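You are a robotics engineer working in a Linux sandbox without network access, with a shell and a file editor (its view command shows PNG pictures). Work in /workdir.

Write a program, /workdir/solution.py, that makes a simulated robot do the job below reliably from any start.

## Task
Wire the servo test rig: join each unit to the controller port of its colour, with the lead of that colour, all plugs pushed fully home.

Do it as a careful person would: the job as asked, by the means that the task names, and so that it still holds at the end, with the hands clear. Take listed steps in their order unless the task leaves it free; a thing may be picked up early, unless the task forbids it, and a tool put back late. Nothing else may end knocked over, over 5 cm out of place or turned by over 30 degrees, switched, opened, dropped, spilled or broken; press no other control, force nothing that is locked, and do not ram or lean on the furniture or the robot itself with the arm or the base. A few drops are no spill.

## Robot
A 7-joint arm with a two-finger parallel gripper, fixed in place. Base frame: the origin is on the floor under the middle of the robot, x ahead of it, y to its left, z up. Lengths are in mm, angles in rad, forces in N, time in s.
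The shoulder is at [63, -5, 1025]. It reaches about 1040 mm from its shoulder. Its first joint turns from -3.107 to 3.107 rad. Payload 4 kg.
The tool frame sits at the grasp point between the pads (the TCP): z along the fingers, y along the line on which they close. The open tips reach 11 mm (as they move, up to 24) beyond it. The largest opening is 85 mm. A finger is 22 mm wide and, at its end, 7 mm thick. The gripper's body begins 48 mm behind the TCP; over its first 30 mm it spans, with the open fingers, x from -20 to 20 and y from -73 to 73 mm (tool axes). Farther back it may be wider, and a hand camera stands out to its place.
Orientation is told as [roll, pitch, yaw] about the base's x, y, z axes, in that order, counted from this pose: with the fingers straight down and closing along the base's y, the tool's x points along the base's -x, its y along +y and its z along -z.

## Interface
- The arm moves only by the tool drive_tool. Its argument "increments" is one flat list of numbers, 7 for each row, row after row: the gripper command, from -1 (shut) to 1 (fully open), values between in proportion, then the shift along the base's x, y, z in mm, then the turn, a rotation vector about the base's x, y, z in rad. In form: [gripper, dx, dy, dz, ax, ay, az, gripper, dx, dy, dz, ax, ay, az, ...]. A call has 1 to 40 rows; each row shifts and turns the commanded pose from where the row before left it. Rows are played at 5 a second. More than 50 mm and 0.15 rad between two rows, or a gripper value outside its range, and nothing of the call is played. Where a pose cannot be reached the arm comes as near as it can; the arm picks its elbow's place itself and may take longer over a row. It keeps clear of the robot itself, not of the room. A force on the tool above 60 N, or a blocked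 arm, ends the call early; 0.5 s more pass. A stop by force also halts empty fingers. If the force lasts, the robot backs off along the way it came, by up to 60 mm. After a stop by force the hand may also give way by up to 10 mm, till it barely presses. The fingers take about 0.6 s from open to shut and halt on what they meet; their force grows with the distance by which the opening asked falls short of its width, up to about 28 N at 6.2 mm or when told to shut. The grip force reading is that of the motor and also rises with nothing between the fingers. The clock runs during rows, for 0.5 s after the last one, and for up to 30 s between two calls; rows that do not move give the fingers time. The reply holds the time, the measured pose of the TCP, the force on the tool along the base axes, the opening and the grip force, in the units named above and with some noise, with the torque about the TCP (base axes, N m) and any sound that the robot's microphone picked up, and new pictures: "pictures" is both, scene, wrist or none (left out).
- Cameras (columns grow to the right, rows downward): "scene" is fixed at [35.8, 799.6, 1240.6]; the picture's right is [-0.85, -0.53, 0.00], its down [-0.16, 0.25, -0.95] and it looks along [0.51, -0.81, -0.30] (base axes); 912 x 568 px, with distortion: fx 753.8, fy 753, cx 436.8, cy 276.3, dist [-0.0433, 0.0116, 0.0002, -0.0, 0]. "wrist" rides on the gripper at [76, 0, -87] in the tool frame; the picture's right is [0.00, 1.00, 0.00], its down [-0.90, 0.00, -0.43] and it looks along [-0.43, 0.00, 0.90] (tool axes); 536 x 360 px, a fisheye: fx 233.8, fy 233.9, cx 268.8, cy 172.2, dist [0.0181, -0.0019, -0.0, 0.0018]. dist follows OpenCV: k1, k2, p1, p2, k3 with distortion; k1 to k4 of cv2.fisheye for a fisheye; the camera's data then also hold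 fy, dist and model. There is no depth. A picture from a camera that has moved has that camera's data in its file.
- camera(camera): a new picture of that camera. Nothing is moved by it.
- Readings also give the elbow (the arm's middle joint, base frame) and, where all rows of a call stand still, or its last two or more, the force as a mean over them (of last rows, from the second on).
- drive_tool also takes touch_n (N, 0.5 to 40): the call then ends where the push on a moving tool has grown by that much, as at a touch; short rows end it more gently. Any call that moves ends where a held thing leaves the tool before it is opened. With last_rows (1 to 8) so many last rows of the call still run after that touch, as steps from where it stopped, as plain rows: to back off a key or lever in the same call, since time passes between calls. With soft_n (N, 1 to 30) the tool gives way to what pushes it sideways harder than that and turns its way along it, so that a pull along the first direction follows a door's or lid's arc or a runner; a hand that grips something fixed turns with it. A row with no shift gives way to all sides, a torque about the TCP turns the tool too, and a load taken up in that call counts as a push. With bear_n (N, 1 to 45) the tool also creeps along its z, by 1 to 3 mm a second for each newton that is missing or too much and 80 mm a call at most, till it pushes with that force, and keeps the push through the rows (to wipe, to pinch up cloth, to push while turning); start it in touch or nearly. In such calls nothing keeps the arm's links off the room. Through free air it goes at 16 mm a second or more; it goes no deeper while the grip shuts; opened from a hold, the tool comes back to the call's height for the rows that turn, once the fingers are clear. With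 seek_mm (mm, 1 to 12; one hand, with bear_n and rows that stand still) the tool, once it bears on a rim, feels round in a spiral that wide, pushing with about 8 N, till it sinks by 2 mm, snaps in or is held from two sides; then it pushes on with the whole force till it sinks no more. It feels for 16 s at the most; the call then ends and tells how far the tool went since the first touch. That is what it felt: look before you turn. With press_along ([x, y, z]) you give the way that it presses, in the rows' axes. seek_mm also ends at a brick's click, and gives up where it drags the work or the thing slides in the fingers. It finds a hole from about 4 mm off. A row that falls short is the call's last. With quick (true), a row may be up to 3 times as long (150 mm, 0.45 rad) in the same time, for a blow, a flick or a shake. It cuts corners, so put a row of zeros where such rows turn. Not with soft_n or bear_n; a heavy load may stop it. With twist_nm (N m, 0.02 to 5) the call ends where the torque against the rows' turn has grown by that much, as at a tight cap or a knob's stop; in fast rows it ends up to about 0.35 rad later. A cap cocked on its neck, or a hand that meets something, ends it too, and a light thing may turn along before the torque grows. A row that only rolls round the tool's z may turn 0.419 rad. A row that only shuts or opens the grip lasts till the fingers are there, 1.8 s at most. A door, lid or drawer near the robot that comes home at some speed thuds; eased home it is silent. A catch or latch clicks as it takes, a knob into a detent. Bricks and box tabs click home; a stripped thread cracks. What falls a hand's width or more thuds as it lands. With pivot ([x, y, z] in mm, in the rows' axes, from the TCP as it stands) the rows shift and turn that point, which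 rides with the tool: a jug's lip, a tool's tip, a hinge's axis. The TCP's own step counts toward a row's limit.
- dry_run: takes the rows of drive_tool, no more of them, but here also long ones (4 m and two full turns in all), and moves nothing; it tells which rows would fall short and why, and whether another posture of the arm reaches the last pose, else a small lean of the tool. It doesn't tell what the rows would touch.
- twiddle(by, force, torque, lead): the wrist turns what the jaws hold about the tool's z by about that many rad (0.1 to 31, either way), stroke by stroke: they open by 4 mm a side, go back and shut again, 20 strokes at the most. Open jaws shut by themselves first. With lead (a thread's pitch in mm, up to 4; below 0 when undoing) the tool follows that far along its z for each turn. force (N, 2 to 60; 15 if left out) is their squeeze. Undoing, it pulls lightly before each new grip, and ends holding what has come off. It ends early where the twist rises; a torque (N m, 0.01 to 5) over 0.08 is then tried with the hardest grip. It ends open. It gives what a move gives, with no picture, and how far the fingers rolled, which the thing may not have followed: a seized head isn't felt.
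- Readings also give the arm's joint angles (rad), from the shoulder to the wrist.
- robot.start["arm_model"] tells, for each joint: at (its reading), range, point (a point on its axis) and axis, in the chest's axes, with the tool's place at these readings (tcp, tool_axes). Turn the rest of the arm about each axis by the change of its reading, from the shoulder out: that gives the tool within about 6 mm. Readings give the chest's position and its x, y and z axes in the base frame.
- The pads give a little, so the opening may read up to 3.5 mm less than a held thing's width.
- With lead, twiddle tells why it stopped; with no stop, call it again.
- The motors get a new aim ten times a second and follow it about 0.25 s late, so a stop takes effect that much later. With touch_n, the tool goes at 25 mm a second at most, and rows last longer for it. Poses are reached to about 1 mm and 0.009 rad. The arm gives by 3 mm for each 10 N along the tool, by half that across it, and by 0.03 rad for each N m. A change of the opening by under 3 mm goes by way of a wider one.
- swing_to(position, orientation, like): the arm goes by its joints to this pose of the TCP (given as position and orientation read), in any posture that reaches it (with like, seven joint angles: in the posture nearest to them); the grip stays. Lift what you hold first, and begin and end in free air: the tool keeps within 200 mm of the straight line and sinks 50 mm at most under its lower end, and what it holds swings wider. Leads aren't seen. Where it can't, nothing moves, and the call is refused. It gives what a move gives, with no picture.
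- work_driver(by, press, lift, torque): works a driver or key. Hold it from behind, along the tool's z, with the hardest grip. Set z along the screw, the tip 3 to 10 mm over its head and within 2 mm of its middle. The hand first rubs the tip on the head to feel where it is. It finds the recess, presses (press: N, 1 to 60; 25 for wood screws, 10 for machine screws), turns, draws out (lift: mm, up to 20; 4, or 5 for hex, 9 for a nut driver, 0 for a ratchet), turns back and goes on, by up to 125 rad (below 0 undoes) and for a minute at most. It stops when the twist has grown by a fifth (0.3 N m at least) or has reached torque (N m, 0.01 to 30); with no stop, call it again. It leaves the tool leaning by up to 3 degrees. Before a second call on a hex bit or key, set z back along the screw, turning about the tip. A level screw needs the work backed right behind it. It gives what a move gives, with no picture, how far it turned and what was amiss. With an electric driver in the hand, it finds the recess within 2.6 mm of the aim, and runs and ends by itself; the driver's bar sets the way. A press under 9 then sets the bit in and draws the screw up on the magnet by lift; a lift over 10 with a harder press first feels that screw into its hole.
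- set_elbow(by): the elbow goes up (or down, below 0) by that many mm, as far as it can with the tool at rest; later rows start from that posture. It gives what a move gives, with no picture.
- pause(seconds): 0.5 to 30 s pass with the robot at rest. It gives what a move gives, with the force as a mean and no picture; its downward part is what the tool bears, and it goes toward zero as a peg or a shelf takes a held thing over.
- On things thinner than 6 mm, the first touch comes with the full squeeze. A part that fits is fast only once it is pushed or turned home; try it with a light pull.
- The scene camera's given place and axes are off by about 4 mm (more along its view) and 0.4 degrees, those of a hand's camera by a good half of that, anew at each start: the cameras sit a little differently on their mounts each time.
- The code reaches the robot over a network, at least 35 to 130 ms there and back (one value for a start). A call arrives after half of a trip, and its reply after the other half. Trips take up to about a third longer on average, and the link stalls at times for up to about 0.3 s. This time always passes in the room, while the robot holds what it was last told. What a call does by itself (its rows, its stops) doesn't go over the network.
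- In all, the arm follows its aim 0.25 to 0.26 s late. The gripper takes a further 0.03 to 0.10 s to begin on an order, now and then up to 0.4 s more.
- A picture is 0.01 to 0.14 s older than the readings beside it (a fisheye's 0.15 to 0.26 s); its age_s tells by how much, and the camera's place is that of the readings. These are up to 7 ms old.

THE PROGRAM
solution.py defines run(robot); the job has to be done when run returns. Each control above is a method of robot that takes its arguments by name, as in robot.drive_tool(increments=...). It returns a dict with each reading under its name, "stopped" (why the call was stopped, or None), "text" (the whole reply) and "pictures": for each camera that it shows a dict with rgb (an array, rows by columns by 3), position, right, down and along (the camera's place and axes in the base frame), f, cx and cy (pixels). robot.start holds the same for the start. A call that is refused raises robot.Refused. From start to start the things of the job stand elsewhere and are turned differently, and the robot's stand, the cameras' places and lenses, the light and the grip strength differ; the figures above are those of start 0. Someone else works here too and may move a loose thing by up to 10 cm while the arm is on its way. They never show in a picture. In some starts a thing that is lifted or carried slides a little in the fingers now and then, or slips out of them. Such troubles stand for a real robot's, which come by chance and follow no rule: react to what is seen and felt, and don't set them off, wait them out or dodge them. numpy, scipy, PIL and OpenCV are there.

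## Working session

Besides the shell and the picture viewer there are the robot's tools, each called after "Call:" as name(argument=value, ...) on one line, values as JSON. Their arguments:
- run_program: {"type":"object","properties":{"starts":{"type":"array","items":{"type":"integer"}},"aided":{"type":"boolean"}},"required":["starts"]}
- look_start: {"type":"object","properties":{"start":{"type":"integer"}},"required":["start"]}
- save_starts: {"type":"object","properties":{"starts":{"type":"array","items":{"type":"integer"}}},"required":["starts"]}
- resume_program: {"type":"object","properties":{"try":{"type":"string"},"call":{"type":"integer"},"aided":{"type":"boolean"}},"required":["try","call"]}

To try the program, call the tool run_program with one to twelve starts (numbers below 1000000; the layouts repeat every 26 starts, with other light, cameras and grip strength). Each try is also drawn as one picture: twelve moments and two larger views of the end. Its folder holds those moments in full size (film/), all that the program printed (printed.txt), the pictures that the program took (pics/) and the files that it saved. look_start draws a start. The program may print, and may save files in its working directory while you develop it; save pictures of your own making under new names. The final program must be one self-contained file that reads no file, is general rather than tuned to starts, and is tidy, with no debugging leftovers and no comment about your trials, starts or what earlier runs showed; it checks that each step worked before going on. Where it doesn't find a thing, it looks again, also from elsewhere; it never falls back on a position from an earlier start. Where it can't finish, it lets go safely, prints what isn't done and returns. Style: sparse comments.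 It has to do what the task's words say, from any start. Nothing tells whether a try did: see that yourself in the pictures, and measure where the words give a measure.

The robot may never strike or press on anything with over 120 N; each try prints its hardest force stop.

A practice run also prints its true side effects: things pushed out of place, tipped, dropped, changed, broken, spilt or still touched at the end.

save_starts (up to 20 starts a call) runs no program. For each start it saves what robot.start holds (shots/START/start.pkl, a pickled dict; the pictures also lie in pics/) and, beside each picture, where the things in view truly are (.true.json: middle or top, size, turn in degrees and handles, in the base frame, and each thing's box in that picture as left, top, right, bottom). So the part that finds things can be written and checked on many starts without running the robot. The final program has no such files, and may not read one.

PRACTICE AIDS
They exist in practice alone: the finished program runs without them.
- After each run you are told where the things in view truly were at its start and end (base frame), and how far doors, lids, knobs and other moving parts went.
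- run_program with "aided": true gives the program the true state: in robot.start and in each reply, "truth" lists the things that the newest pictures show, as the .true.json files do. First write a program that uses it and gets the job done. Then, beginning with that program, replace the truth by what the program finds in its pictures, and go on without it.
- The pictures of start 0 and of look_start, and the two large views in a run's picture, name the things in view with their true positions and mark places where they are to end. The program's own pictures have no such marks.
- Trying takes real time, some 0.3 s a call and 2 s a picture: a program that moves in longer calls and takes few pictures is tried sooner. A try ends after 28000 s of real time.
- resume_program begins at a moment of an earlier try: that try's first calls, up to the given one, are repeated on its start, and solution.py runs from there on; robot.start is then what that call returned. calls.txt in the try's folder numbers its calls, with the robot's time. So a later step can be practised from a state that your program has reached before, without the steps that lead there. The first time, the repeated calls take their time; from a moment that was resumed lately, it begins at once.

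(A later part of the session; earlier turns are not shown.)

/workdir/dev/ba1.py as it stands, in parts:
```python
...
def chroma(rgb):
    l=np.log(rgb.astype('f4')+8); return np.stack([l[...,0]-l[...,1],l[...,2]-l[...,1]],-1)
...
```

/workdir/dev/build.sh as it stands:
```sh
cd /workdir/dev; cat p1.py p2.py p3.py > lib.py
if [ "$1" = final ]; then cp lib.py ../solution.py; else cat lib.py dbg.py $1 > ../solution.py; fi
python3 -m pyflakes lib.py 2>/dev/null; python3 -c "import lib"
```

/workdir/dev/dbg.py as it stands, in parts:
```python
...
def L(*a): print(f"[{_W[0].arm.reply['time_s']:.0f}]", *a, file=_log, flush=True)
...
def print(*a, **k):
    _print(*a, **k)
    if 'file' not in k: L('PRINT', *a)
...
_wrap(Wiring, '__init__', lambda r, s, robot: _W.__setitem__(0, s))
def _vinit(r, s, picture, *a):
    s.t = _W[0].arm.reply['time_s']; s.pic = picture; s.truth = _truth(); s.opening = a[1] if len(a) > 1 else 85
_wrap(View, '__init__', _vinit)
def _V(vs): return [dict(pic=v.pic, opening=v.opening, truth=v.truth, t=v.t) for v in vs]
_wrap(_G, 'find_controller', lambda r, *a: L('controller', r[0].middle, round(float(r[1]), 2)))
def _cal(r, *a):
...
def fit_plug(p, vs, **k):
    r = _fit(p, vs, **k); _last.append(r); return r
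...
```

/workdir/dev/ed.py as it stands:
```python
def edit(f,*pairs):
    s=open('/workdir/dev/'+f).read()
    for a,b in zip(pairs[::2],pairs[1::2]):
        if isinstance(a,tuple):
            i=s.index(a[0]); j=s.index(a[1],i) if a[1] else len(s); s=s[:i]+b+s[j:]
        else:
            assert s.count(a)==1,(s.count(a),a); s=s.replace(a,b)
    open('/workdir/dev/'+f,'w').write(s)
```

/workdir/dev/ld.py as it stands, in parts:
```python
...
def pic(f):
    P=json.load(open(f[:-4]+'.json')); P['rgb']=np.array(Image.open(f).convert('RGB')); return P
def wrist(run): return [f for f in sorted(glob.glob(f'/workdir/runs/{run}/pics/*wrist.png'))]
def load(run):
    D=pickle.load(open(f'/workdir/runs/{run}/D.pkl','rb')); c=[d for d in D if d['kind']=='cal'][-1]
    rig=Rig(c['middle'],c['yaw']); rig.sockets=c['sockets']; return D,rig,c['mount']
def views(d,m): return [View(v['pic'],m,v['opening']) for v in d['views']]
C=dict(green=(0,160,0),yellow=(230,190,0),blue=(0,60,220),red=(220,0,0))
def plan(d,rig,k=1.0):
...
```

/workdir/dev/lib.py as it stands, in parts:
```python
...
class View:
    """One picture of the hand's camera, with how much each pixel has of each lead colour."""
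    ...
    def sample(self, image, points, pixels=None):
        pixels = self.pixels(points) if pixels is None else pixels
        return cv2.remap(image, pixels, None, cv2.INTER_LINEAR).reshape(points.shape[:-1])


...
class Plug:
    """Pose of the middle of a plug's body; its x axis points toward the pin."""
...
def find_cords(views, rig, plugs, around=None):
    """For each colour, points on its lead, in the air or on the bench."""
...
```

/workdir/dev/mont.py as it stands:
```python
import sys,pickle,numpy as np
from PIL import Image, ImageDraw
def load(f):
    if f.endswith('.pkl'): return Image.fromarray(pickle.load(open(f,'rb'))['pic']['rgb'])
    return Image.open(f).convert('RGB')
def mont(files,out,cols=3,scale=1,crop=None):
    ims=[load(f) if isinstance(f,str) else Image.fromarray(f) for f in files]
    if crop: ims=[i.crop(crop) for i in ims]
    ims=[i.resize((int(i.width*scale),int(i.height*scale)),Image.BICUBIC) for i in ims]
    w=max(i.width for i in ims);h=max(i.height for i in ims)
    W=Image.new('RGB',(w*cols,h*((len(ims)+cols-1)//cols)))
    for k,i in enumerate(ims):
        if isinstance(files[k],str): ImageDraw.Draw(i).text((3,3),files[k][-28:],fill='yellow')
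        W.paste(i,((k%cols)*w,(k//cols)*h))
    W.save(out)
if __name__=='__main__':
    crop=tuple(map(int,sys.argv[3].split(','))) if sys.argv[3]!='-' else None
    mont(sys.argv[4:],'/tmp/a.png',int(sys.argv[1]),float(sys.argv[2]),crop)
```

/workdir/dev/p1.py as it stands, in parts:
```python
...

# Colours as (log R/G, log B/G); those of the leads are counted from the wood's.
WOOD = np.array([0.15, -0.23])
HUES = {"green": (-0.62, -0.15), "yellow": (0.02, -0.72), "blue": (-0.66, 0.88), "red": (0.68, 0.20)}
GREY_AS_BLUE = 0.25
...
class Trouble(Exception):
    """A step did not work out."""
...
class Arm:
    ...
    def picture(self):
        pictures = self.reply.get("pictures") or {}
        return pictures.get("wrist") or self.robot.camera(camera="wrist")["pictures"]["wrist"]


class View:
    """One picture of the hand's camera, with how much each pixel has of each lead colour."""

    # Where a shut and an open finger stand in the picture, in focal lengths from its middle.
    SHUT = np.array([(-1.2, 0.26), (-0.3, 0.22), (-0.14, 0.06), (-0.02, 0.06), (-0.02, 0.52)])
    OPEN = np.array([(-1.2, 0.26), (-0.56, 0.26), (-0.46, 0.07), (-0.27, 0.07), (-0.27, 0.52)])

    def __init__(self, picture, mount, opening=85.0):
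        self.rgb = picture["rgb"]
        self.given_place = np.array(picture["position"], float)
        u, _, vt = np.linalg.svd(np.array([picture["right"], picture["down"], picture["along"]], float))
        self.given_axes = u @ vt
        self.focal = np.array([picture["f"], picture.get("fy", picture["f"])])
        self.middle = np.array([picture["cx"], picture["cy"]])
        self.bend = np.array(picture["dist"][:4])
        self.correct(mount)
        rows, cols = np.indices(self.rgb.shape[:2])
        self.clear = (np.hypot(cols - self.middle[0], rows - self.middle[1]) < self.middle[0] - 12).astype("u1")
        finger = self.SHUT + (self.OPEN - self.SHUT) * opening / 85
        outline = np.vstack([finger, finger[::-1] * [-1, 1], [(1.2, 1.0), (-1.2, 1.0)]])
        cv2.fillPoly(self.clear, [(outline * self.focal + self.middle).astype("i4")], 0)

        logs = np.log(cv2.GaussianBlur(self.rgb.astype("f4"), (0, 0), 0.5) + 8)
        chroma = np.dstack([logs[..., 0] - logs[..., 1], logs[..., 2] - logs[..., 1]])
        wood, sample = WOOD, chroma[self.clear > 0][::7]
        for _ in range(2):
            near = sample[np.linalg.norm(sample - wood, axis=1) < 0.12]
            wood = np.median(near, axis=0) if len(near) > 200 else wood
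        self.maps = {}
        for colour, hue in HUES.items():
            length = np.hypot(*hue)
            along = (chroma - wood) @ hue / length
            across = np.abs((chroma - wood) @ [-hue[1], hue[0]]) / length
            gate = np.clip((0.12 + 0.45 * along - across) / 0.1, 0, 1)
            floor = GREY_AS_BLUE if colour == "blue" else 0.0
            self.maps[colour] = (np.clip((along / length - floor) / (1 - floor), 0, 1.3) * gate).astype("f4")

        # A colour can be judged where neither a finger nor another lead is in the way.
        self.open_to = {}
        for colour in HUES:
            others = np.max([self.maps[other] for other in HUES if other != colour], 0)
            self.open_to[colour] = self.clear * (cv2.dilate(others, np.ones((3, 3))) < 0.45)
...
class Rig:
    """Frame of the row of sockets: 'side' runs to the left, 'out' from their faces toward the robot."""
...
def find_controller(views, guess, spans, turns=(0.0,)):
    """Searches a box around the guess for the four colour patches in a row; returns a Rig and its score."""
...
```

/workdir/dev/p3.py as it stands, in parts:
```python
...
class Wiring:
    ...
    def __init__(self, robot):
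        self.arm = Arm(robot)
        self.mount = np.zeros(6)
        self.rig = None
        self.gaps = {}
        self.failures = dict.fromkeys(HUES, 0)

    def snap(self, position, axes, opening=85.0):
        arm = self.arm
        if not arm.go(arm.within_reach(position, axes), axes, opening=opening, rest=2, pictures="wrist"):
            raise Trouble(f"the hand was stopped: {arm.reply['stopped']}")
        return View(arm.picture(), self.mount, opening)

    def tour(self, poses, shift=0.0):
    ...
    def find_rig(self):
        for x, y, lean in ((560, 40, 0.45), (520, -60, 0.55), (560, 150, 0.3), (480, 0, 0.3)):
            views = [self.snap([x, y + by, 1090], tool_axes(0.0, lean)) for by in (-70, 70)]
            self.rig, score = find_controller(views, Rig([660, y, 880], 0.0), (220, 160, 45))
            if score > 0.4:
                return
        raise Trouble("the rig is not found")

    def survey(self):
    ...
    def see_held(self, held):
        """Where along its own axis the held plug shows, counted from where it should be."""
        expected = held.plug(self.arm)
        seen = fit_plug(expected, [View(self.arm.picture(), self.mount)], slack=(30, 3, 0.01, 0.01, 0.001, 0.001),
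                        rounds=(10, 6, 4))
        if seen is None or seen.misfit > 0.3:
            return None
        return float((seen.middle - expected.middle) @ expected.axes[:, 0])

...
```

```bash
cd /workdir/dev; cat ../runs/011_start100005/log.txt; grep -E "LOOK|loose|grasp|TOW|FAULT" ../runs/011_start100006/log.txt | cut -c1-170 | sed 's/ q \[.*//' | sed -n '1,2p;40,62p'; python3 - <<'E'
from ld import *
a=wrist('011_start100005'); b=wrist('011_start100006')
mont([a[1],a[2],a[3],b[1],b[-3],b[-2]],'/tmp/a.png',3)
E
```

```text
[15] controller [631. -78. 892.] 0.15
[22] controller [631. -79. 892.] 0.13
[26] controller [622. -73. 904.] 0.17
[31] controller [613.  35. 880.] 0.15
[31] PRINT Stopped: the rig is not found. Not plugged home: all sockets.
[58] LOOK gaps {}
[58]    loose g(30,41,-90) g(323,59,90) y(363,117,100) y(71,85,-80) b(-392,108,-90) b(-97,107,90) r(-326,73,-90) r(-34,72,90)
[400]    loose g(290,75,70) y(247,125,90) b(-393,108,-90) b(-97,107,90) r(-293,84,-70)
[400]   grasp y[247.  125.    6.5] y90 r0 m0.00 open 24.0 lean 0.0 room 5.1 back 0 roll 0.00 at [-2.   0.  19.5]
[410]   grasp y[247.7 124.    6.5] y87 r-0 m0.10 open 24.0 lean 0.0 room 4.8 back 0 roll -0.00 at [-2.  -0.  19.5]
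[451] LOOK gaps {'gp': -1.0, 'yp': -0.3, 'rp': -0.8, 'yu': -0.0}
[451]    loose g(290,75,70) b(-392,108,-90) b(-96,107,90) r(-293,84,-70)
[451]   grasp b[-96.  107.    6.5] y90 r0 m0.00 None
[451]   TOW b[-96.  107.    6.5] y90 r0 m0.00 None
[451]   grasp g[290.   75.    6.5] y70 r0 m0.00 open 24.0 lean 0.0 room 18.7 back 0 roll 0.00 at [-2.   0.  19.5]
[461]   grasp g[290.4  74.    6.5] y68 r-0 m0.08 open 24.0 lean 0.0 room 18.7 back 0 roll 0.00 at [-2.  -0.  19.5]
[501] LOOK gaps {'gp': -0.8, 'yp': -0.1, 'rp': -0.8, 'gu': -1.1, 'yu': -0.1}
[501]    loose b(-393,108,-90) b(-97,107,90) r(-293,84,-70)
[501]   grasp b[-97.  107.    6.5] y90 r0 m0.00 None
[501]   TOW b[-97.  107.    6.5] y90 r0 m0.00 None
[501]   grasp r[-293.    84.     6.5] y-70 r0 m0.00 None
[501]   TOW r[-293.    84.     6.5] y-70 r0 m0.00 None
[501] PRINT no loose plug can be taken
[518] LOOK gaps {'gp': -0.9, 'yp': -0.5, 'rp': -0.9, 'gu': -0.8, 'yu': -0.4}
[518]    loose b(-392,108,-90) b(-97,107,90) r(-291,85,-70)
[518]   TOW b[-97.  107.    6.5] y90 r0 m0.00 None
[518]   grasp r[-291.    85.     6.5] y-70 r0 m0.00 None
[518]   TOW r[-291.    85.     6.5] y-70 r0 m0.00 None
[518] PRINT no loose plug can be taken
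[534] LOOK gaps {'gp': -1.2, 'yp': -0.4, 'rp': -1.4, 'gu': -1.5, 'yu': 0.0}
```

View /tmp/a.png

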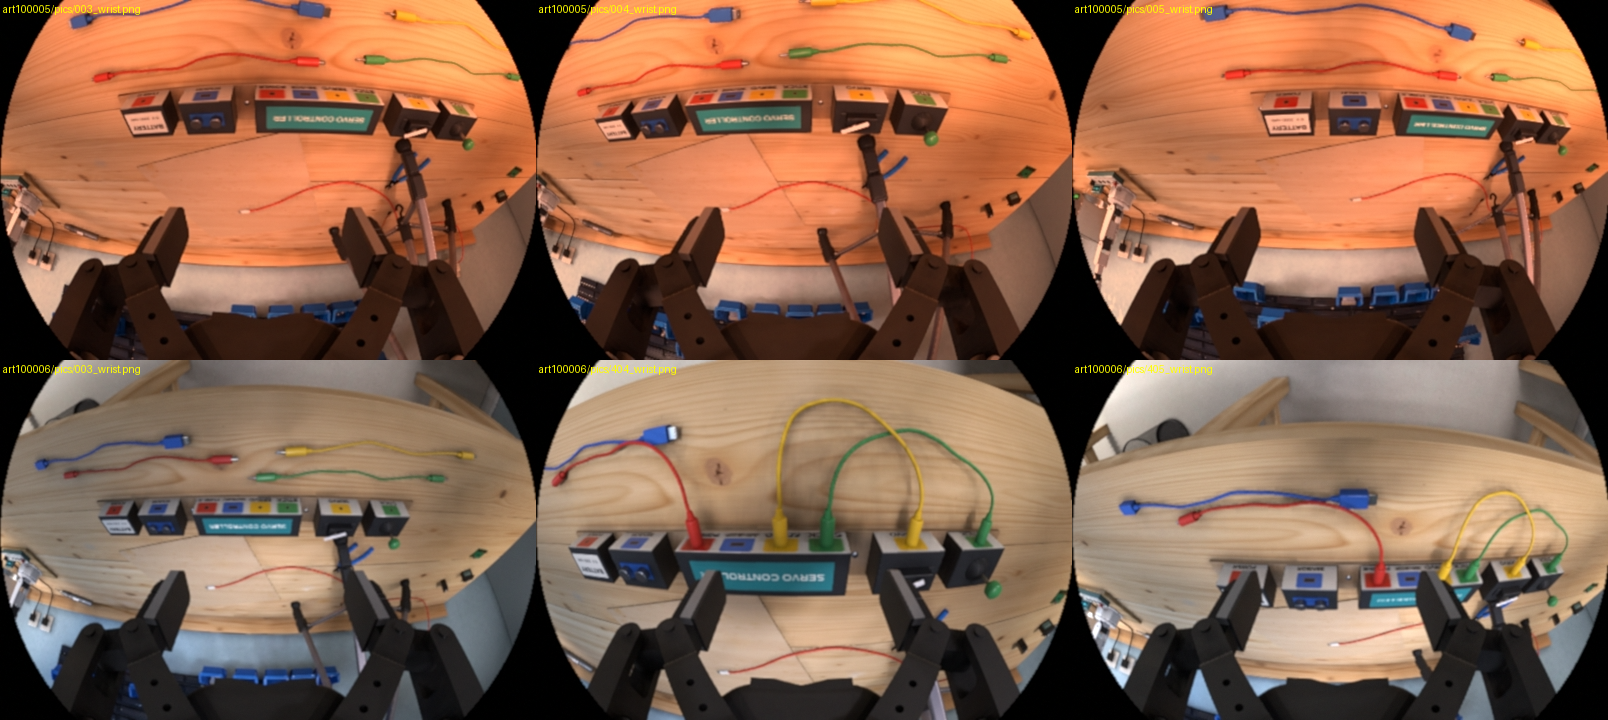

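Call:
save_starts(starts=[200001,200002,200003,200004,200005,200006,200007,200008,200009,200010,200011,200012,200013,200014,200015,200016,200017,200018,200019,200020])

```text
shots/200001: start.pkl, pics/000_scene.true.json, pics/000_wrist.true.json
shots/200002: start.pkl, pics/000_scene.true.json, pics/000_wrist.true.json
shots/200003: start.pkl, pics/000_scene.true.json, pics/000_wrist.true.json
shots/200004: start.pkl, pics/000_scene.true.json, pics/000_wrist.true.json
shots/200005: start.pkl, pics/000_scene.true.json, pics/000_wrist.true.json
shots/200006: start.pkl, pics/000_scene.true.json, pics/000_wrist.true.json
shots/200007: start.pkl, pics/000_scene.true.json, pics/000_wrist.true.json
shots/200008: start.pkl, pics/000_scene.true.json, pics/000_wrist.true.json
shots/200009: start.pkl, pics/000_scene.true.json, pics/000_wrist.true.json
shots/200010: start.pkl, pics/000_scene.true.json, pics/000_wrist.true.json
shots/200011: start.pkl, pics/000_scene.true.json, pics/000_wrist.true.json
shots/200012: start.pkl, pics/000_scene.true.json, pics/000_wrist.true.json
shots/200013: start.pkl, pics/000_scene.true.json, pics/000_wrist.true.json
shots/200014: start.pkl, pics/000_scene.true.json, pics/000_wrist.true.json
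shots/200015: start.pkl, pics/000_scene.true.json, pics/000_wrist.true.json
shots/200016: start.pkl, pics/000_scene.true.json, pics/000_wrist.true.json
shots/200017: start.pkl, pics/000_scene.true.json, pics/000_wrist.true.json
shots/200018: start.pkl, pics/000_scene.true.json, pics/000_wrist.true.json
shots/200019: start.pkl, pics/000_scene.true.json, pics/000_wrist.true.json
shots/200020: start.pkl, pics/000_scene.true.json, pics/000_wrist.true.json
```

Call:
save_starts(starts=[200021,200022,200023,200024,200025,200026,200027,200028,200029,200030,200031,200032,200033,200034,200035,200036,200037,200038,200039,200040])

```text
shots/200021: start.pkl, pics/000_scene.true.json, pics/000_wrist.true.json
shots/200022: start.pkl, pics/000_scene.true.json, pics/000_wrist.true.json
shots/200023: start.pkl, pics/000_scene.true.json, pics/000_wrist.true.json
shots/200024: start.pkl, pics/000_scene.true.json, pics/000_wrist.true.json
shots/200025: start.pkl, pics/000_scene.true.json, pics/000_wrist.true.json
shots/200026: start.pkl, pics/000_scene.true.json, pics/000_wrist.true.json
shots/200027: start.pkl, pics/000_scene.true.json, pics/000_wrist.true.json
shots/200028: start.pkl, pics/000_scene.true.json, pics/000_wrist.true.json
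shots/200029: start.pkl, pics/000_scene.true.json, pics/000_wrist.true.json
shots/200030: start.pkl, pics/000_scene.true.json, pics/000_wrist.true.json
shots/200031: start.pkl, pics/000_scene.true.json, pics/000_wrist.true.json
shots/200032: start.pkl, pics/000_scene.true.json, pics/000_wrist.true.json
shots/200033: start.pkl, pics/000_scene.true.json, pics/000_wrist.true.json
shots/200034: start.pkl, pics/000_scene.true.json, pics/000_wrist.true.json
shots/200035: start.pkl, pics/000_scene.true.json, pics/000_wrist.true.json
shots/200036: start.pkl, pics/000_scene.true.json, pics/000_wrist.true.json
shots/200037: start.pkl, pics/000_scene.true.json, pics/000_wrist.true.json
shots/200038: start.pkl, pics/000_scene.true.json, pics/000_wrist.true.json
shots/200039: start.pkl, pics/000_scene.true.json, pics/000_wrist.true.json
shots/200040: start.pkl, pics/000_scene.true.json, pics/000_wrist.true.json
```

Call:
save_starts(starts=[200041,200042,200043,200044,200045,200046,200047,200048,200049,200050,200051,200052,200053,200054,200055,200056,200057,200058,200059,200060])

```text
shots/200041: start.pkl, pics/000_scene.true.json, pics/000_wrist.true.json
shots/200042: start.pkl, pics/000_scene.true.json, pics/000_wrist.true.json
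shots/200043: start.pkl, pics/000_scene.true.json, pics/000_wrist.true.json
shots/200044: start.pkl, pics/000_scene.true.json, pics/000_wrist.true.json
shots/200045: start.pkl, pics/000_scene.true.json, pics/000_wrist.true.json
shots/200046: start.pkl, pics/000_scene.true.json, pics/000_wrist.true.json
shots/200047: start.pkl, pics/000_scene.true.json, pics/000_wrist.true.json
shots/200048: start.pkl, pics/000_scene.true.json, pics/000_wrist.true.json
shots/200049: start.pkl, pics/000_scene.true.json, pics/000_wrist.true.json
shots/200050: start.pkl, pics/000_scene.true.json, pics/000_wrist.true.json
shots/200051: start.pkl, pics/000_scene.true.json, pics/000_wrist.true.json
shots/200052: start.pkl, pics/000_scene.true.json, pics/000_wrist.true.json
shots/200053: start.pkl, pics/000_scene.true.json, pics/000_wrist.true.json
shots/200054: start.pkl, pics/000_scene.true.json, pics/000_wrist.true.json
shots/200055: start.pkl, pics/000_scene.true.json, pics/000_wrist.true.json
shots/200056: start.pkl, pics/000_scene.true.json, pics/000_wrist.true.json
shots/200057: start.pkl, pics/000_scene.true.json, pics/000_wrist.true.json
shots/200058: start.pkl, pics/000_scene.true.json, pics/000_wrist.true.json
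shots/200059: start.pkl, pics/000_scene.true.json, pics/000_wrist.true.json
shots/200060: start.pkl, pics/000_scene.true.json, pics/000_wrist.true.json
```

Call:
save_starts(starts=[200061,200062,200063,200064,200065,200066,200067,200068,200069,200070,200071,200072,200073,200074,200075,200076,200077,200078,200079,200080])

```text
shots/200061: start.pkl, pics/000_scene.true.json, pics/000_wrist.true.json
shots/200062: start.pkl, pics/000_scene.true.json, pics/000_wrist.true.json
shots/200063: start.pkl, pics/000_scene.true.json, pics/000_wrist.true.json
shots/200064: start.pkl, pics/000_scene.true.json, pics/000_wrist.true.json
shots/200065: start.pkl, pics/000_scene.true.json, pics/000_wrist.true.json
shots/200066: start.pkl, pics/000_scene.true.json, pics/000_wrist.true.json
shots/200067: start.pkl, pics/000_scene.true.json, pics/000_wrist.true.json
shots/200068: start.pkl, pics/000_scene.true.json, pics/000_wrist.true.json
shots/200069: start.pkl, pics/000_scene.true.json, pics/000_wrist.true.json
shots/200070: start.pkl, pics/000_scene.true.json, pics/000_wrist.true.json
shots/200071: start.pkl, pics/000_scene.true.json, pics/000_wrist.true.json
shots/200072: start.pkl, pics/000_scene.true.json, pics/000_wrist.true.json
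shots/200073: start.pkl, pics/000_scene.true.json, pics/000_wrist.true.json
shots/200074: start.pkl, pics/000_scene.true.json, pics/000_wrist.true.json
shots/200075: start.pkl, pics/000_scene.true.json, pics/000_wrist.true.json
shots/200076: start.pkl, pics/000_scene.true.json, pics/000_wrist.true.json
shots/200077: start.pkl, pics/000_scene.true.json, pics/000_wrist.true.json
shots/200078: start.pkl, pics/000_scene.true.json, pics/000_wrist.true.json
shots/200079: start.pkl, pics/000_scene.true.json, pics/000_wrist.true.json
shots/200080: start.pkl, pics/000_scene.true.json, pics/000_wrist.true.json
```

Call:
save_starts(starts=[200081,200082,200083,200084,200085,200086,200087,200088,200089,200090,200091,200092,200093,200094,200095,200096,200097,200098,200099,200100])

```text
shots/200081: start.pkl, pics/000_scene.true.json, pics/000_wrist.true.json
shots/200082: start.pkl, pics/000_scene.true.json, pics/000_wrist.true.json
shots/200083: start.pkl, pics/000_scene.true.json, pics/000_wrist.true.json
shots/200084: start.pkl, pics/000_scene.true.json, pics/000_wrist.true.json
shots/200085: start.pkl, pics/000_scene.true.json, pics/000_wrist.true.json
shots/200086: start.pkl, pics/000_scene.true.json, pics/000_wrist.true.json
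shots/200087: start.pkl, pics/000_scene.true.json, pics/000_wrist.true.json
shots/200088: start.pkl, pics/000_scene.true.json, pics/000_wrist.true.json
shots/200089: start.pkl, pics/000_scene.true.json, pics/000_wrist.true.json
shots/200090: start.pkl, pics/000_scene.true.json, pics/000_wrist.true.json
shots/200091: start.pkl, pics/000_scene.true.json, pics/000_wrist.true.json
shots/200092: start.pkl, pics/000_scene.true.json, pics/000_wrist.true.json
shots/200093: start.pkl, pics/000_scene.true.json, pics/000_wrist.true.json
shots/200094: start.pkl, pics/000_scene.true.json, pics/000_wrist.true.json
shots/200095: start.pkl, pics/000_scene.true.json, pics/000_wrist.true.json
shots/200096: start.pkl, pics/000_scene.true.json, pics/000_wrist.true.json
shots/200097: start.pkl, pics/000_scene.true.json, pics/000_wrist.true.json
shots/200098: start.pkl, pics/000_scene.true.json, pics/000_wrist.true.json
shots/200099: start.pkl, pics/000_scene.true.json, pics/000_wrist.true.json
shots/200100: start.pkl, pics/000_scene.true.json, pics/000_wrist.true.json
```

```bash
cd /workdir/dev; python3 - <<'E'
from ld import *
import os
fs=[f'/workdir/shots/{s}/pics/000_wrist.png' for s in range(200001,200101)]
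mont([cv2.resize(np.array(Image.open(f).convert('RGB')),None,fx=.3,fy=.3,interpolation=cv2.INTER_AREA) for f in fs],'/tmp/a.png',10)
E
```

```text
(no output)
```

View /tmp/a.png

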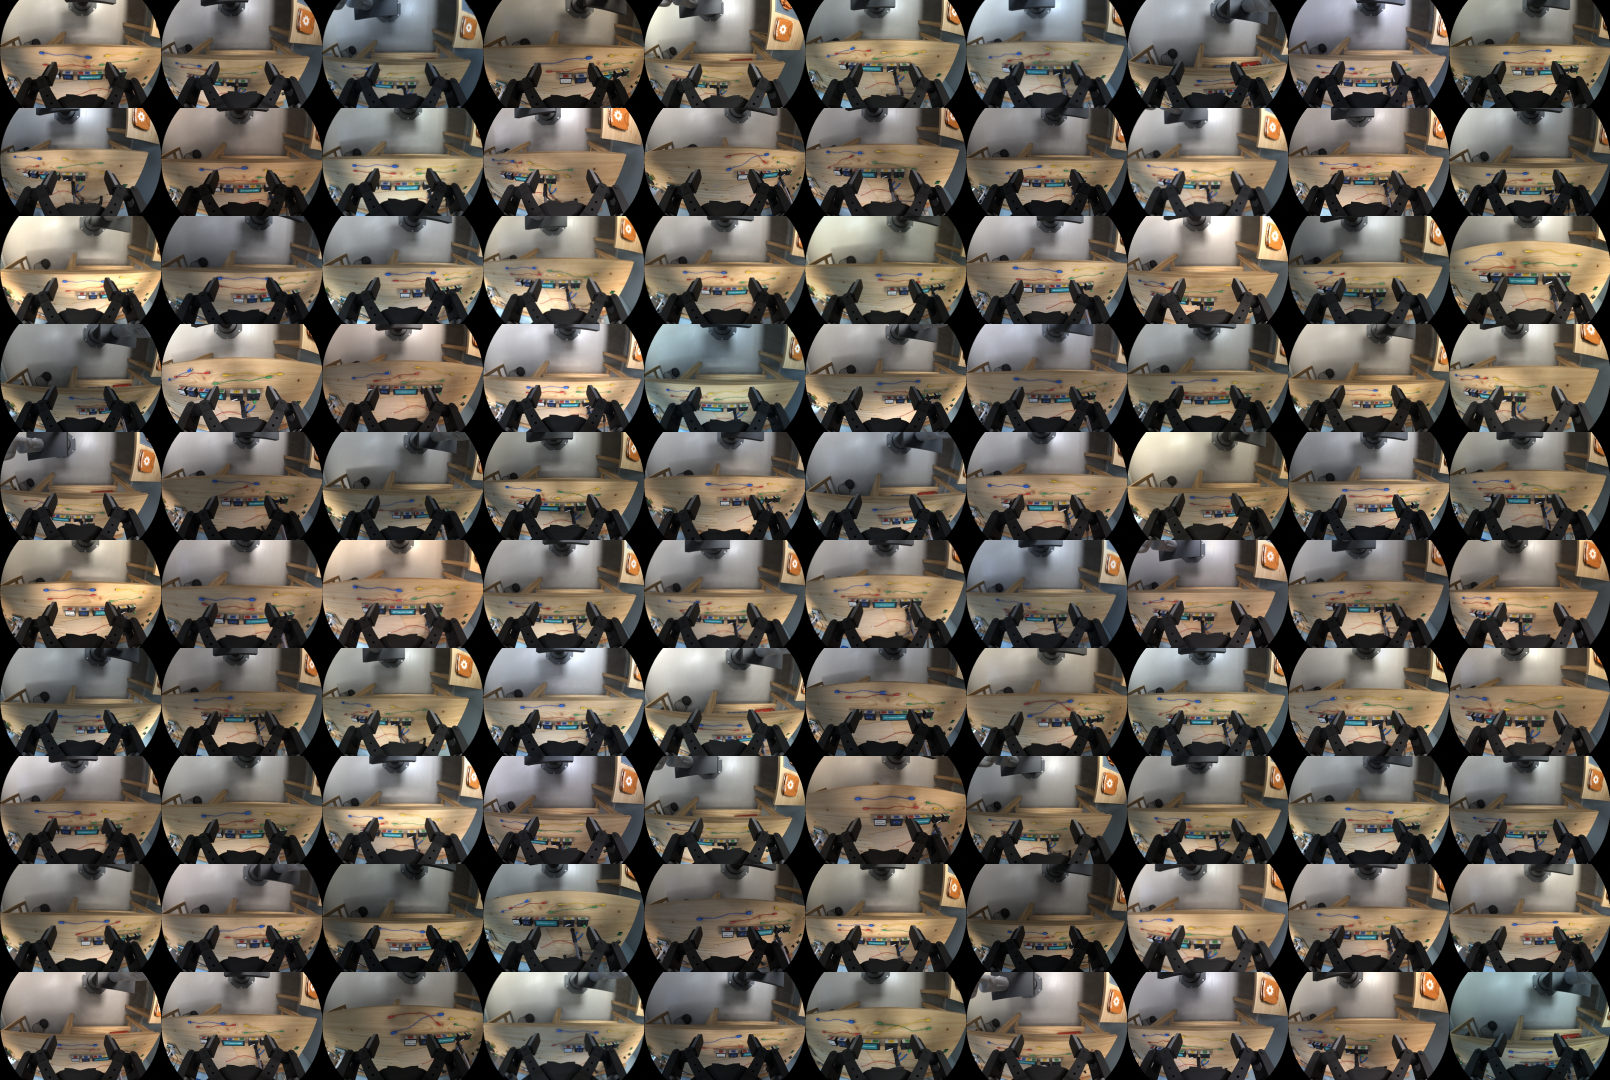

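```bash
cd /workdir/dev; python3 - <<'E'
from ld import *
import os
R=[]
for s,f in [(s,f'/workdir/shots/{s}/pics/000_wrist.png') for s in range(200001,200101)]+[(100005,wrist('011_start100005')[0])]:
    v=View(pic(f),np.zeros(6))
    T=json.load(open(f'/workdir/shots/{s%26}/pics/000_scene.true.json'))['things']
    x=np.mean([t['centre'][0] for t in T if 'plug' in t['name']])
    X,Y=np.meshgrid(np.arange(x-40,x+40,4.),np.arange(-300,400,5.))
    P=np.dstack([X,Y,X*0+850]); ok=v.sample(v.clear,P)>0
    c=np.stack([v.sample(np.ascontiguousarray(v.rgb[...,k]),P) for k in range(3)],-1)[ok].astype(float)
    l=np.log(c+8); R.append((s,np.median(l[:,0]-l[:,1]),np.median(l[:,2]-l[:,1]),np.median(c[:,1]),(c.max(1)>=254).mean()))
R=np.array(R); np.set_printoptions(precision=2)
print(np.percentile(R[:-1,1:],[0,5,50,95,100],axis=0)); print(R[-1])
for k,n in ((1,'r'),(2,'b'),(3,'G'),(4,'sat')):
    o=np.argsort(R[:,k]); print(n,[(int(R[i,0]),round(R[i,k],2).item()) for i in [*o[:4],*o[-5:]]])
E
```

```text
[[ -0.01  -0.31  87.     0.  ]
 [  0.07  -0.28  99.9    0.  ]
 [  0.15  -0.23 142.     0.  ]
 [  0.19  -0.15 190.05   0.  ]
 [  0.22  -0.12 244.     0.67]]
[100005.        0.49     -0.51    148.        0.49]
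r [(200100, -0.01), (200035, 0.03), (200021, 0.03), (200031, 0.04), (200060, 0.2), (200004, 0.2), (200076, 0.21), (200012, 0.22), (100005, 0.49)]
b [(100005, -0.51), (200039, -0.31), (200048, -0.31), (200004, -0.31), (200046, -0.15), (200007, -0.14), (200065, -0.13), (200100, -0.12), (200031, -0.12)]
G [(200031, 87.0), (200062, 89.0), (200043, 92.0), (200042, 96.0), (200086, 191.0), (200051, 206.0), (200034, 214.0), (200073, 217.0), (200021, 244.0)]
sat [(200002, 0.0), (200003, 0.0), (200004, 0.0), (200005, 0.0), (200073, 0.3), (200051, 0.35), (200034, 0.37), (100005, 0.49), (200021, 0.67)]
```

```bash
cd /workdir/dev; python3 - <<'E'
from ed import edit
edit('p1.py','''# Colours as (log R/G, log B/G); those of the leads are counted from the wood's.
WOOD = np.array([0.15, -0.23])
''','''# Colours as (log R/G, log B/G), counted from the wood's so that the light's cast drops out.
''',
'def __init__(self, picture, mount, opening=85.0):','def __init__(self, picture, mount, opening=85.0, wood=None):',
'''        wood, sample = WOOD, chroma[self.clear > 0][::7]
        for _ in range(2):
            near = sample[np.linalg.norm(sample - wood, axis=1) < 0.12]
            wood = np.median(near, axis=0) if len(near) > 200 else wood
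        self.maps = {}
''','''        sample = chroma[(self.clear > 0) & (self.rgb.max(2) < 250) & (self.rgb.max(2) > 50)][::5]
        wood = np.median(sample, axis=0) if wood is None else wood
        for _ in range(3):
            near = sample[np.linalg.norm(sample - wood, axis=1) < 0.12]
            wood = np.median(near, axis=0) if len(near) > 200 else wood
        self.wood, self.maps = wood, {}
''')
edit('p3.py','''        self.rig = None
''','''        self.wood = None
        self.rig = None
''','''        return View(arm.picture(), self.mount, opening)
''','''        return View(arm.picture(), self.mount, opening, self.wood)
''','''            if score > 0.4:
                return
        raise Trouble("the rig is not found")''','''            if score > 0.4:
                self.wood = views[0].wood
                return
        raise Trouble("the rig is not found")''',
'''        seen = fit_plug(expected, [View(self.arm.picture(), self.mount)], slack=(30, 3, 0.01, 0.01, 0.001, 0.001),
                        rounds=(10, 6, 4))''','''        view = View(self.arm.picture(), self.mount, wood=self.wood)
        seen = fit_plug(expected, [view], slack=(30, 3, 0.01, 0.01, 0.001, 0.001), rounds=(10, 6, 4))''')
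edit('dbg.py','def _vinit(r, s, picture, *a):','def _vinit(r, s, picture, *a, **k):',"truth=v.truth, t=v.t)","truth=v.truth, t=v.t, wood=v.wood)",
"lambda r, *a: L('controller', r[0].middle, round(float(r[1]), 2))","lambda r, *a: L('controller', r[0].middle, round(float(r[1]), 2), [np.round(v.wood, 2).tolist() for v in a[0]])")
edit('ld.py',"View(v['pic'],m,v['opening'])","View(v['pic'],m,v['opening'],v.get('wood',np.array([.15,-.23])))")
E
sh build.sh; python3 - <<'E'
from ld import *
np.set_printoptions(precision=2)
for run in ['011_start100005']+[r.split('/')[-1] for r in sorted(glob.glob('/workdir/runs/010_*'))[:6]]:
    a=wrist(run); V=[View(pic(f),np.zeros(6)) for f in a[1:3]]
    rig,s=find_controller(V,Rig([660,40,880],0),(220,160,45)); print(run,rig.middle,s,[v.wood for v in V], [f[-13:-10] for f in a[:3]])
a=wrist('011_start100005'); V=[View(pic(f),np.zeros(6)) for f in a[1:3]]
def cm(v): return np.clip(sum(v.maps[c][...,None]*np.array(C[c]) for c in C)*1.2,0,255).astype('u1')
mont([v.rgb for v in V]+[cm(v) for v in V],'/tmp/a.png',2,1.3)
E
```

```text
011_start100005 [613.  36. 880.] 0.5284302951095251 [array([ 0.5 , -0.38], dtype=float32), array([ 0.52, -0.39], dtype=float32)] ['000', '003', '004']
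010_start10 [715. -63. 877.] 0.7820482773926405 [array([ 0.16, -0.23], dtype=float32), array([ 0.17, -0.26], dtype=float32)] ['000', '003', '004']
010_start14 [562.  36. 883.] 0.4943352454735686 [array([ 0.13, -0.16], dtype=float32), array([ 0.15, -0.19], dtype=float32)] ['000', '003', '004']
010_start15 [565.  93. 880.] 0.5110535109052798 [array([ 0.14, -0.14], dtype=float32), array([ 0.17, -0.21], dtype=float32)] ['000', '003', '004']
010_start16 [709. -12. 886.] 0.7047196355642292 [array([ 0.21, -0.28], dtype=float32), array([ 0.21, -0.3 ], dtype=float32)] ['000', '003', '004']
010_start17 [715. -63. 877.] 0.7174769435699939 [array([ 0.12, -0.14], dtype=float32), array([ 0.12, -0.15], dtype=float32)] ['000', '003', '004']
010_start18 [616.  39. 880.] 0.6862025506352118 [array([ 0.13, -0.15], dtype=float32), array([ 0.15, -0.18], dtype=float32)] ['000', '003', '004']
```

View /tmp/a.png

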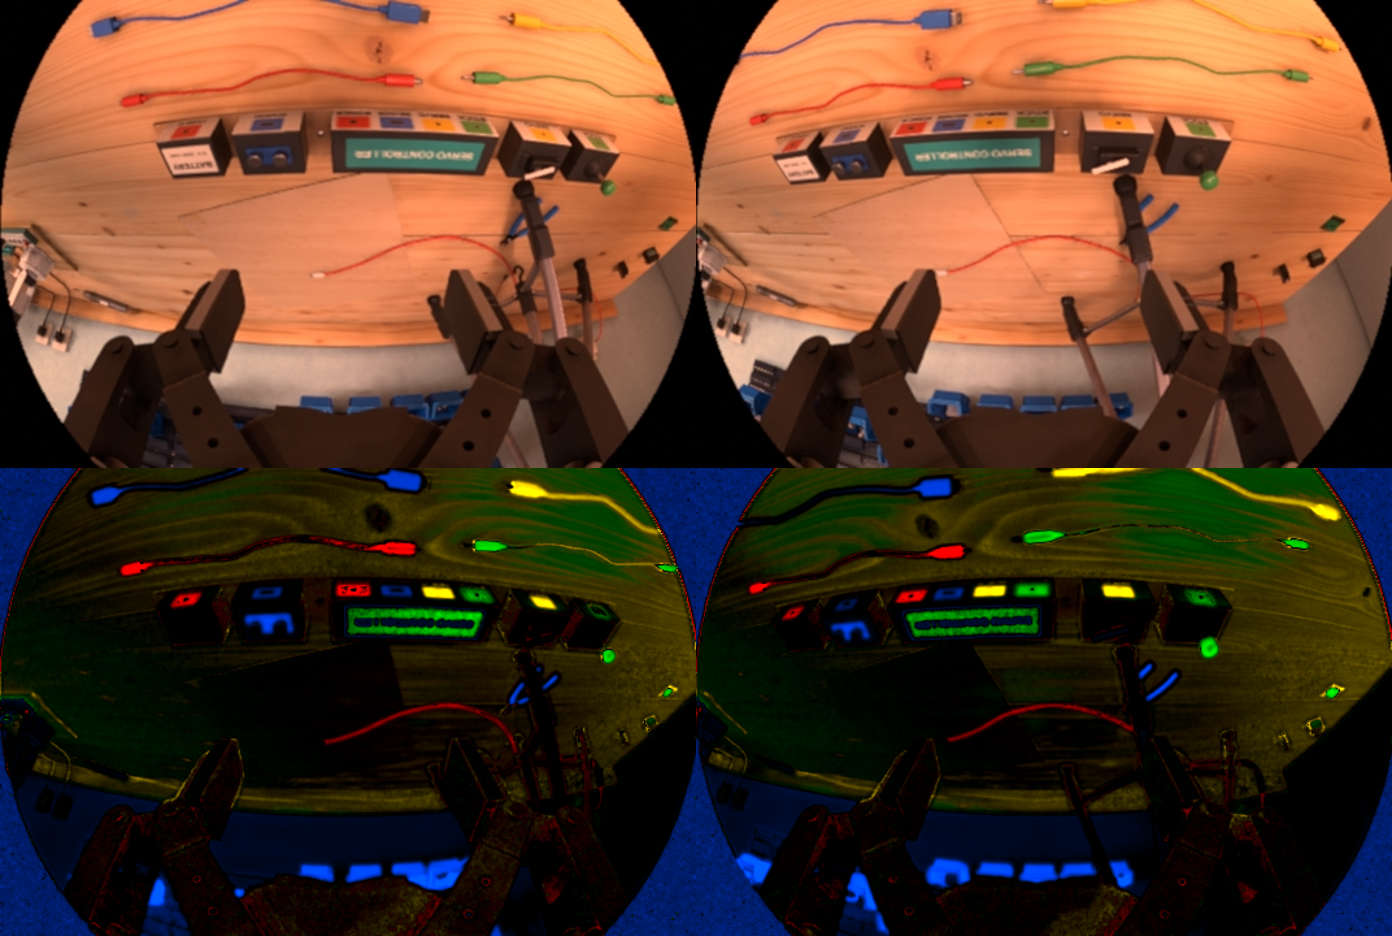

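```bash
cd /workdir/dev; python3 - <<'E'
from ed import edit
edit('p1.py',('        sample = chroma[(self.clear > 0)','        for colour, hue in HUES.items():'),
'''        lit = (self.clear > 0) & (self.rgb.max(2) > 50)
        self.wood = np.median(chroma[lit & (rows < self.middle[1])], axis=0) if wood is None else wood
        chroma -= wood_shades(chroma, lit, self.wood)
        self.maps = {}
''',
'''            along = (chroma - wood) @ hue / length
            across = np.abs((chroma - wood) @ [-hue[1], hue[0]]) / length
''','''            along = chroma @ hue / length
            across = np.abs(chroma @ [-hue[1], hue[0]]) / length
''',
'''class View:
''','''def wood_shades(chroma, usable, wood):
    """The colour that bare wood has all over a picture, found from a guess."""
    coarse, shades = chroma[::4, ::4], wood
    for blur in (40, 20, 10, 7):
        like = (usable[::4, ::4] & (np.linalg.norm(coarse - shades, axis=2) < 0.12)).astype("f4")
        sums = cv2.GaussianBlur(np.dstack([coarse * like[..., None], like]), (0, 0), blur)
        shades = (sums[..., :2] + 0.03 * shades) / (sums[..., 2:] + 0.03)
    return cv2.resize(shades, chroma.shape[1::-1])


class View:
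''')
E
sh build.sh; grep -h -m1 controller ../runs/010_*/log.txt | head -6; python3 - <<'E'
from ld import *
np.set_printoptions(precision=2)
for run in ['011_start100005']+[r.split('/')[-1] for r in sorted(glob.glob('/workdir/runs/010_*'))[:6]]:
    a=wrist(run); V=[View(pic(f),np.zeros(6)) for f in a[1:3]]
    rig,s=find_controller(V,Rig([660,40,880],0),(220,160,45)); print(run,rig.middle,s,[v.wood for v in V])
a=wrist('011_start100005'); V=[View(pic(f),np.zeros(6)) for f in a[1:2]]
def cm(v): return np.clip(sum(v.maps[c][...,None]*np.array(C[c]) for c in C)*1.2,0,255).astype('u1')
D,rig,m=load('011_start100006'); d=[d for d in D if d['kind']=='look'][-1]; W=views(d,m)
d=dict(d,cords=find_cords(W,rig,[Plug(**p) for p in d['loose']]))
mont([cm(V[0]),cm(W[0]),cm(W[1]), plan(d,rig,2.5)[100:400,1400:2300][:, :536], plan(d,rig,2.5)[100:400,1936:2472]],'/tmp/a.png',3)
E
```

```text
[15] controller [715. -63. 877.] 0.78
[16] controller [562.  36. 883.] 0.5
[13] controller [565.  93. 880.] 0.55
[17] controller [709. -12. 886.] 0.7
[17] controller [715. -63. 877.] 0.72
[15] controller [616.  39. 880.] 0.7
011_start100005 [613.  36. 880.] 0.6492475600021587 [array([ 0.51, -0.45], dtype=float32), array([ 0.5 , -0.49], dtype=float32)]
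010_start10 [715. -63. 877.] 0.7473464587406153 [array([ 0.14, -0.2 ], dtype=float32), array([ 0.16, -0.24], dtype=float32)]
010_start14 [562.  36. 883.] 0.5284931798217196 [array([ 0.13, -0.16], dtype=float32), array([ 0.15, -0.2 ], dtype=float32)]
010_start15 [565.  93. 880.] 0.5797152464495754 [array([ 0.14, -0.15], dtype=float32), array([ 0.17, -0.2 ], dtype=float32)]
010_start16 [709. -12. 886.] 0.698013639469339 [array([ 0.2 , -0.27], dtype=float32), array([ 0.21, -0.29], dtype=float32)]
010_start17 [715. -63. 877.] 0.7301549773079262 [array([ 0.1 , -0.13], dtype=float32), array([ 0.11, -0.14], dtype=float32)]
010_start18 [616.  39. 880.] 0.7149759546882977 [array([ 0.13, -0.15], dtype=float32), array([ 0.15, -0.18], dtype=float32)]
```

View /tmp/a.png

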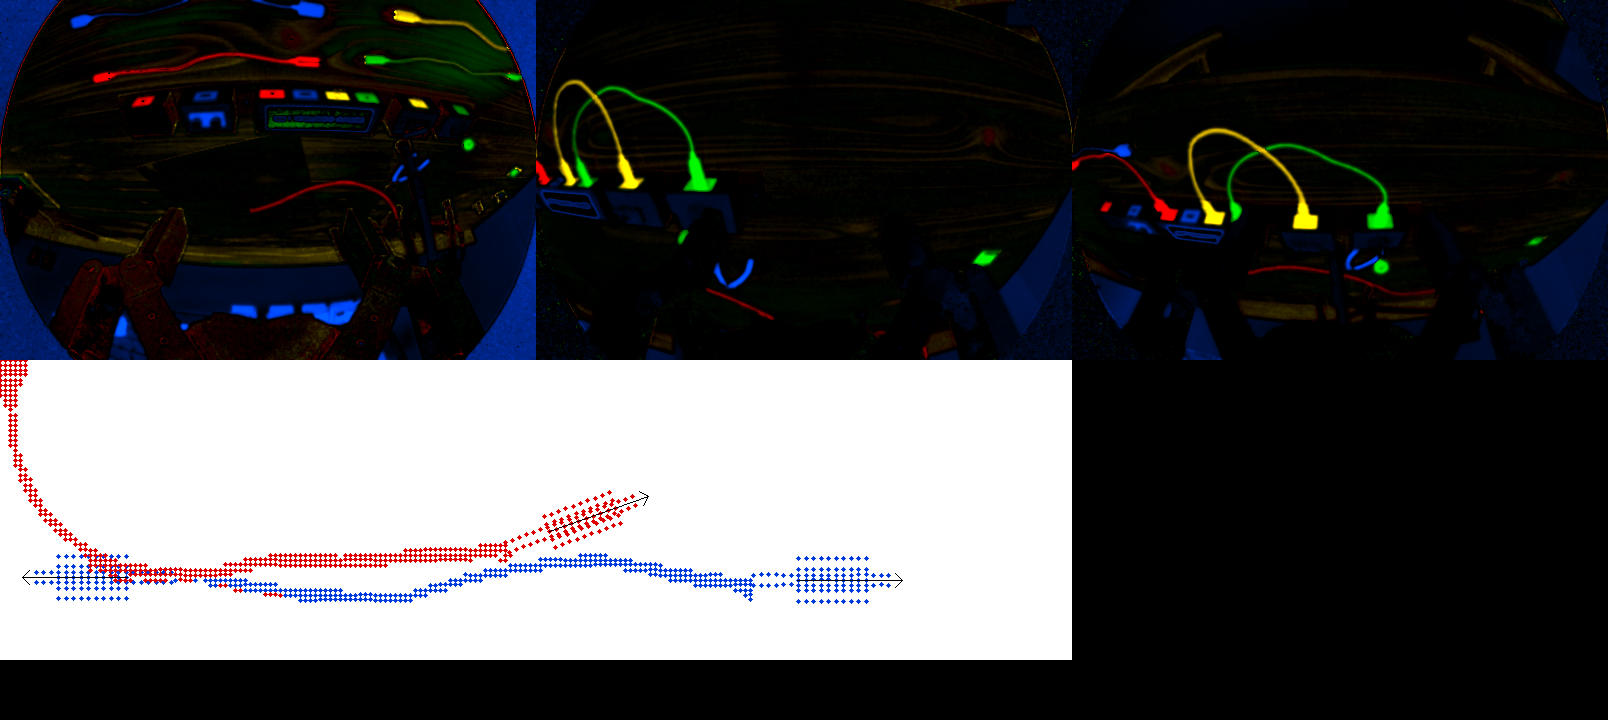

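```bash
cd /workdir; for s in 100003 100004 100008; do echo == $s; grep -B4 "does not sit right" runs/011_start$s/log.txt | grep -vE "grasp|^--|PRINT" | cut -c1-200; done; cd dev; python3 - <<'E'
from ld import *
ims=[]
for s in (100003,100004,100008):
    D,rig,m=load(f'011_start{s}')
    for k,d in enumerate(D):
        if d['kind']=='held' and D[k-1]['kind']=='inspect' and (d['off'] is None or abs(d['off'])>3):
            ims+=[D[k-1]['views'][0]['pic']['rgb'][60:260,170:370].copy(), d['pic']['rgb'][60:260,170:370].copy()]
mont(ims,'/tmp/a.png',4,2)
E
```

```text
== 100003
[240] FAULT stale [6.5 4.3 0. ]
[247]   closed 17.2 [1.1 0.9 0.7]
[247]   held [-2.9 -0.  20.2] off 4.4 misfit 0.15 err [-3.8 -0.1 -0.4] yaw -1 tilt 91 w 17.2 F [-0.5 -0.   0.6] z 876.8
[272] FAULT stale [ 1.4 -8.4  0. ]
[279]   closed 17.5 [ 0.2  0.1 -0.9]
[279]   held [-2.1 -0.  18.6] off -8.3 misfit 0.16 err [ 8.9 -0.2 -0.4] yaw -1 tilt 91 w 17.5 F [-0.2 -0.  -0.1] z 875.2
== 100004
[833] inspect g[293.   77.    6.5] y70 r0 m0.00 -> [('g[292.4  76.9   5.2] y71 r1 m0.17', 'err [-0.  -0.3 -1.7] yaw 1 tilt 90'), ('g[292.4  76.8   6.5] y71 r-0 m0.13', 'err [ 0.1 -0.2 -0.5] yaw 1 tilt
[839]   closed 12.8 [ 0.3  0.1 -0. ]
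[839]   held [-7.6  0.  21.3] off None misfit 0.3 err [ 1.   0.  -0.5] yaw -0 tilt 90 w 12.8 F [-0.  0. -0.] z 876.5
[868] inspect g[292.   76.    6.5] y70 r0 m0.00 -> [('g[292.   76.    6.4] y71 r-0 m0.15', 'err [-0.4 -0.1  0.5] yaw -0 tilt 90'), ('g[292.3  75.8   6.5] y71 r-0 m0.12', 'err [-0.1 -0.2  0.5] yaw -0 t
[877]   closed 12.5 [-0.4 -0.2 -0.5]
[877]   held [-2.3 -0.  19. ] off None misfit 0.31 err [-0.1  0.2 -0.5] yaw 0 tilt 91 w 12.5 F [0.1 0.1 0.1] z 875.5
== 100008
[430] FAULT stale [  8.4 -19.8   0. ]
[437]   closed 17.3 [ 0.5  0.5 -0.8]
[437]   held [-2.4 -0.  18.7] off -22.5 misfit 0.15 err [22.8  0.2 -0.6] yaw -3 tilt 90 w 17.3 F [-0.1  0.1  0. ] z 875.1
```

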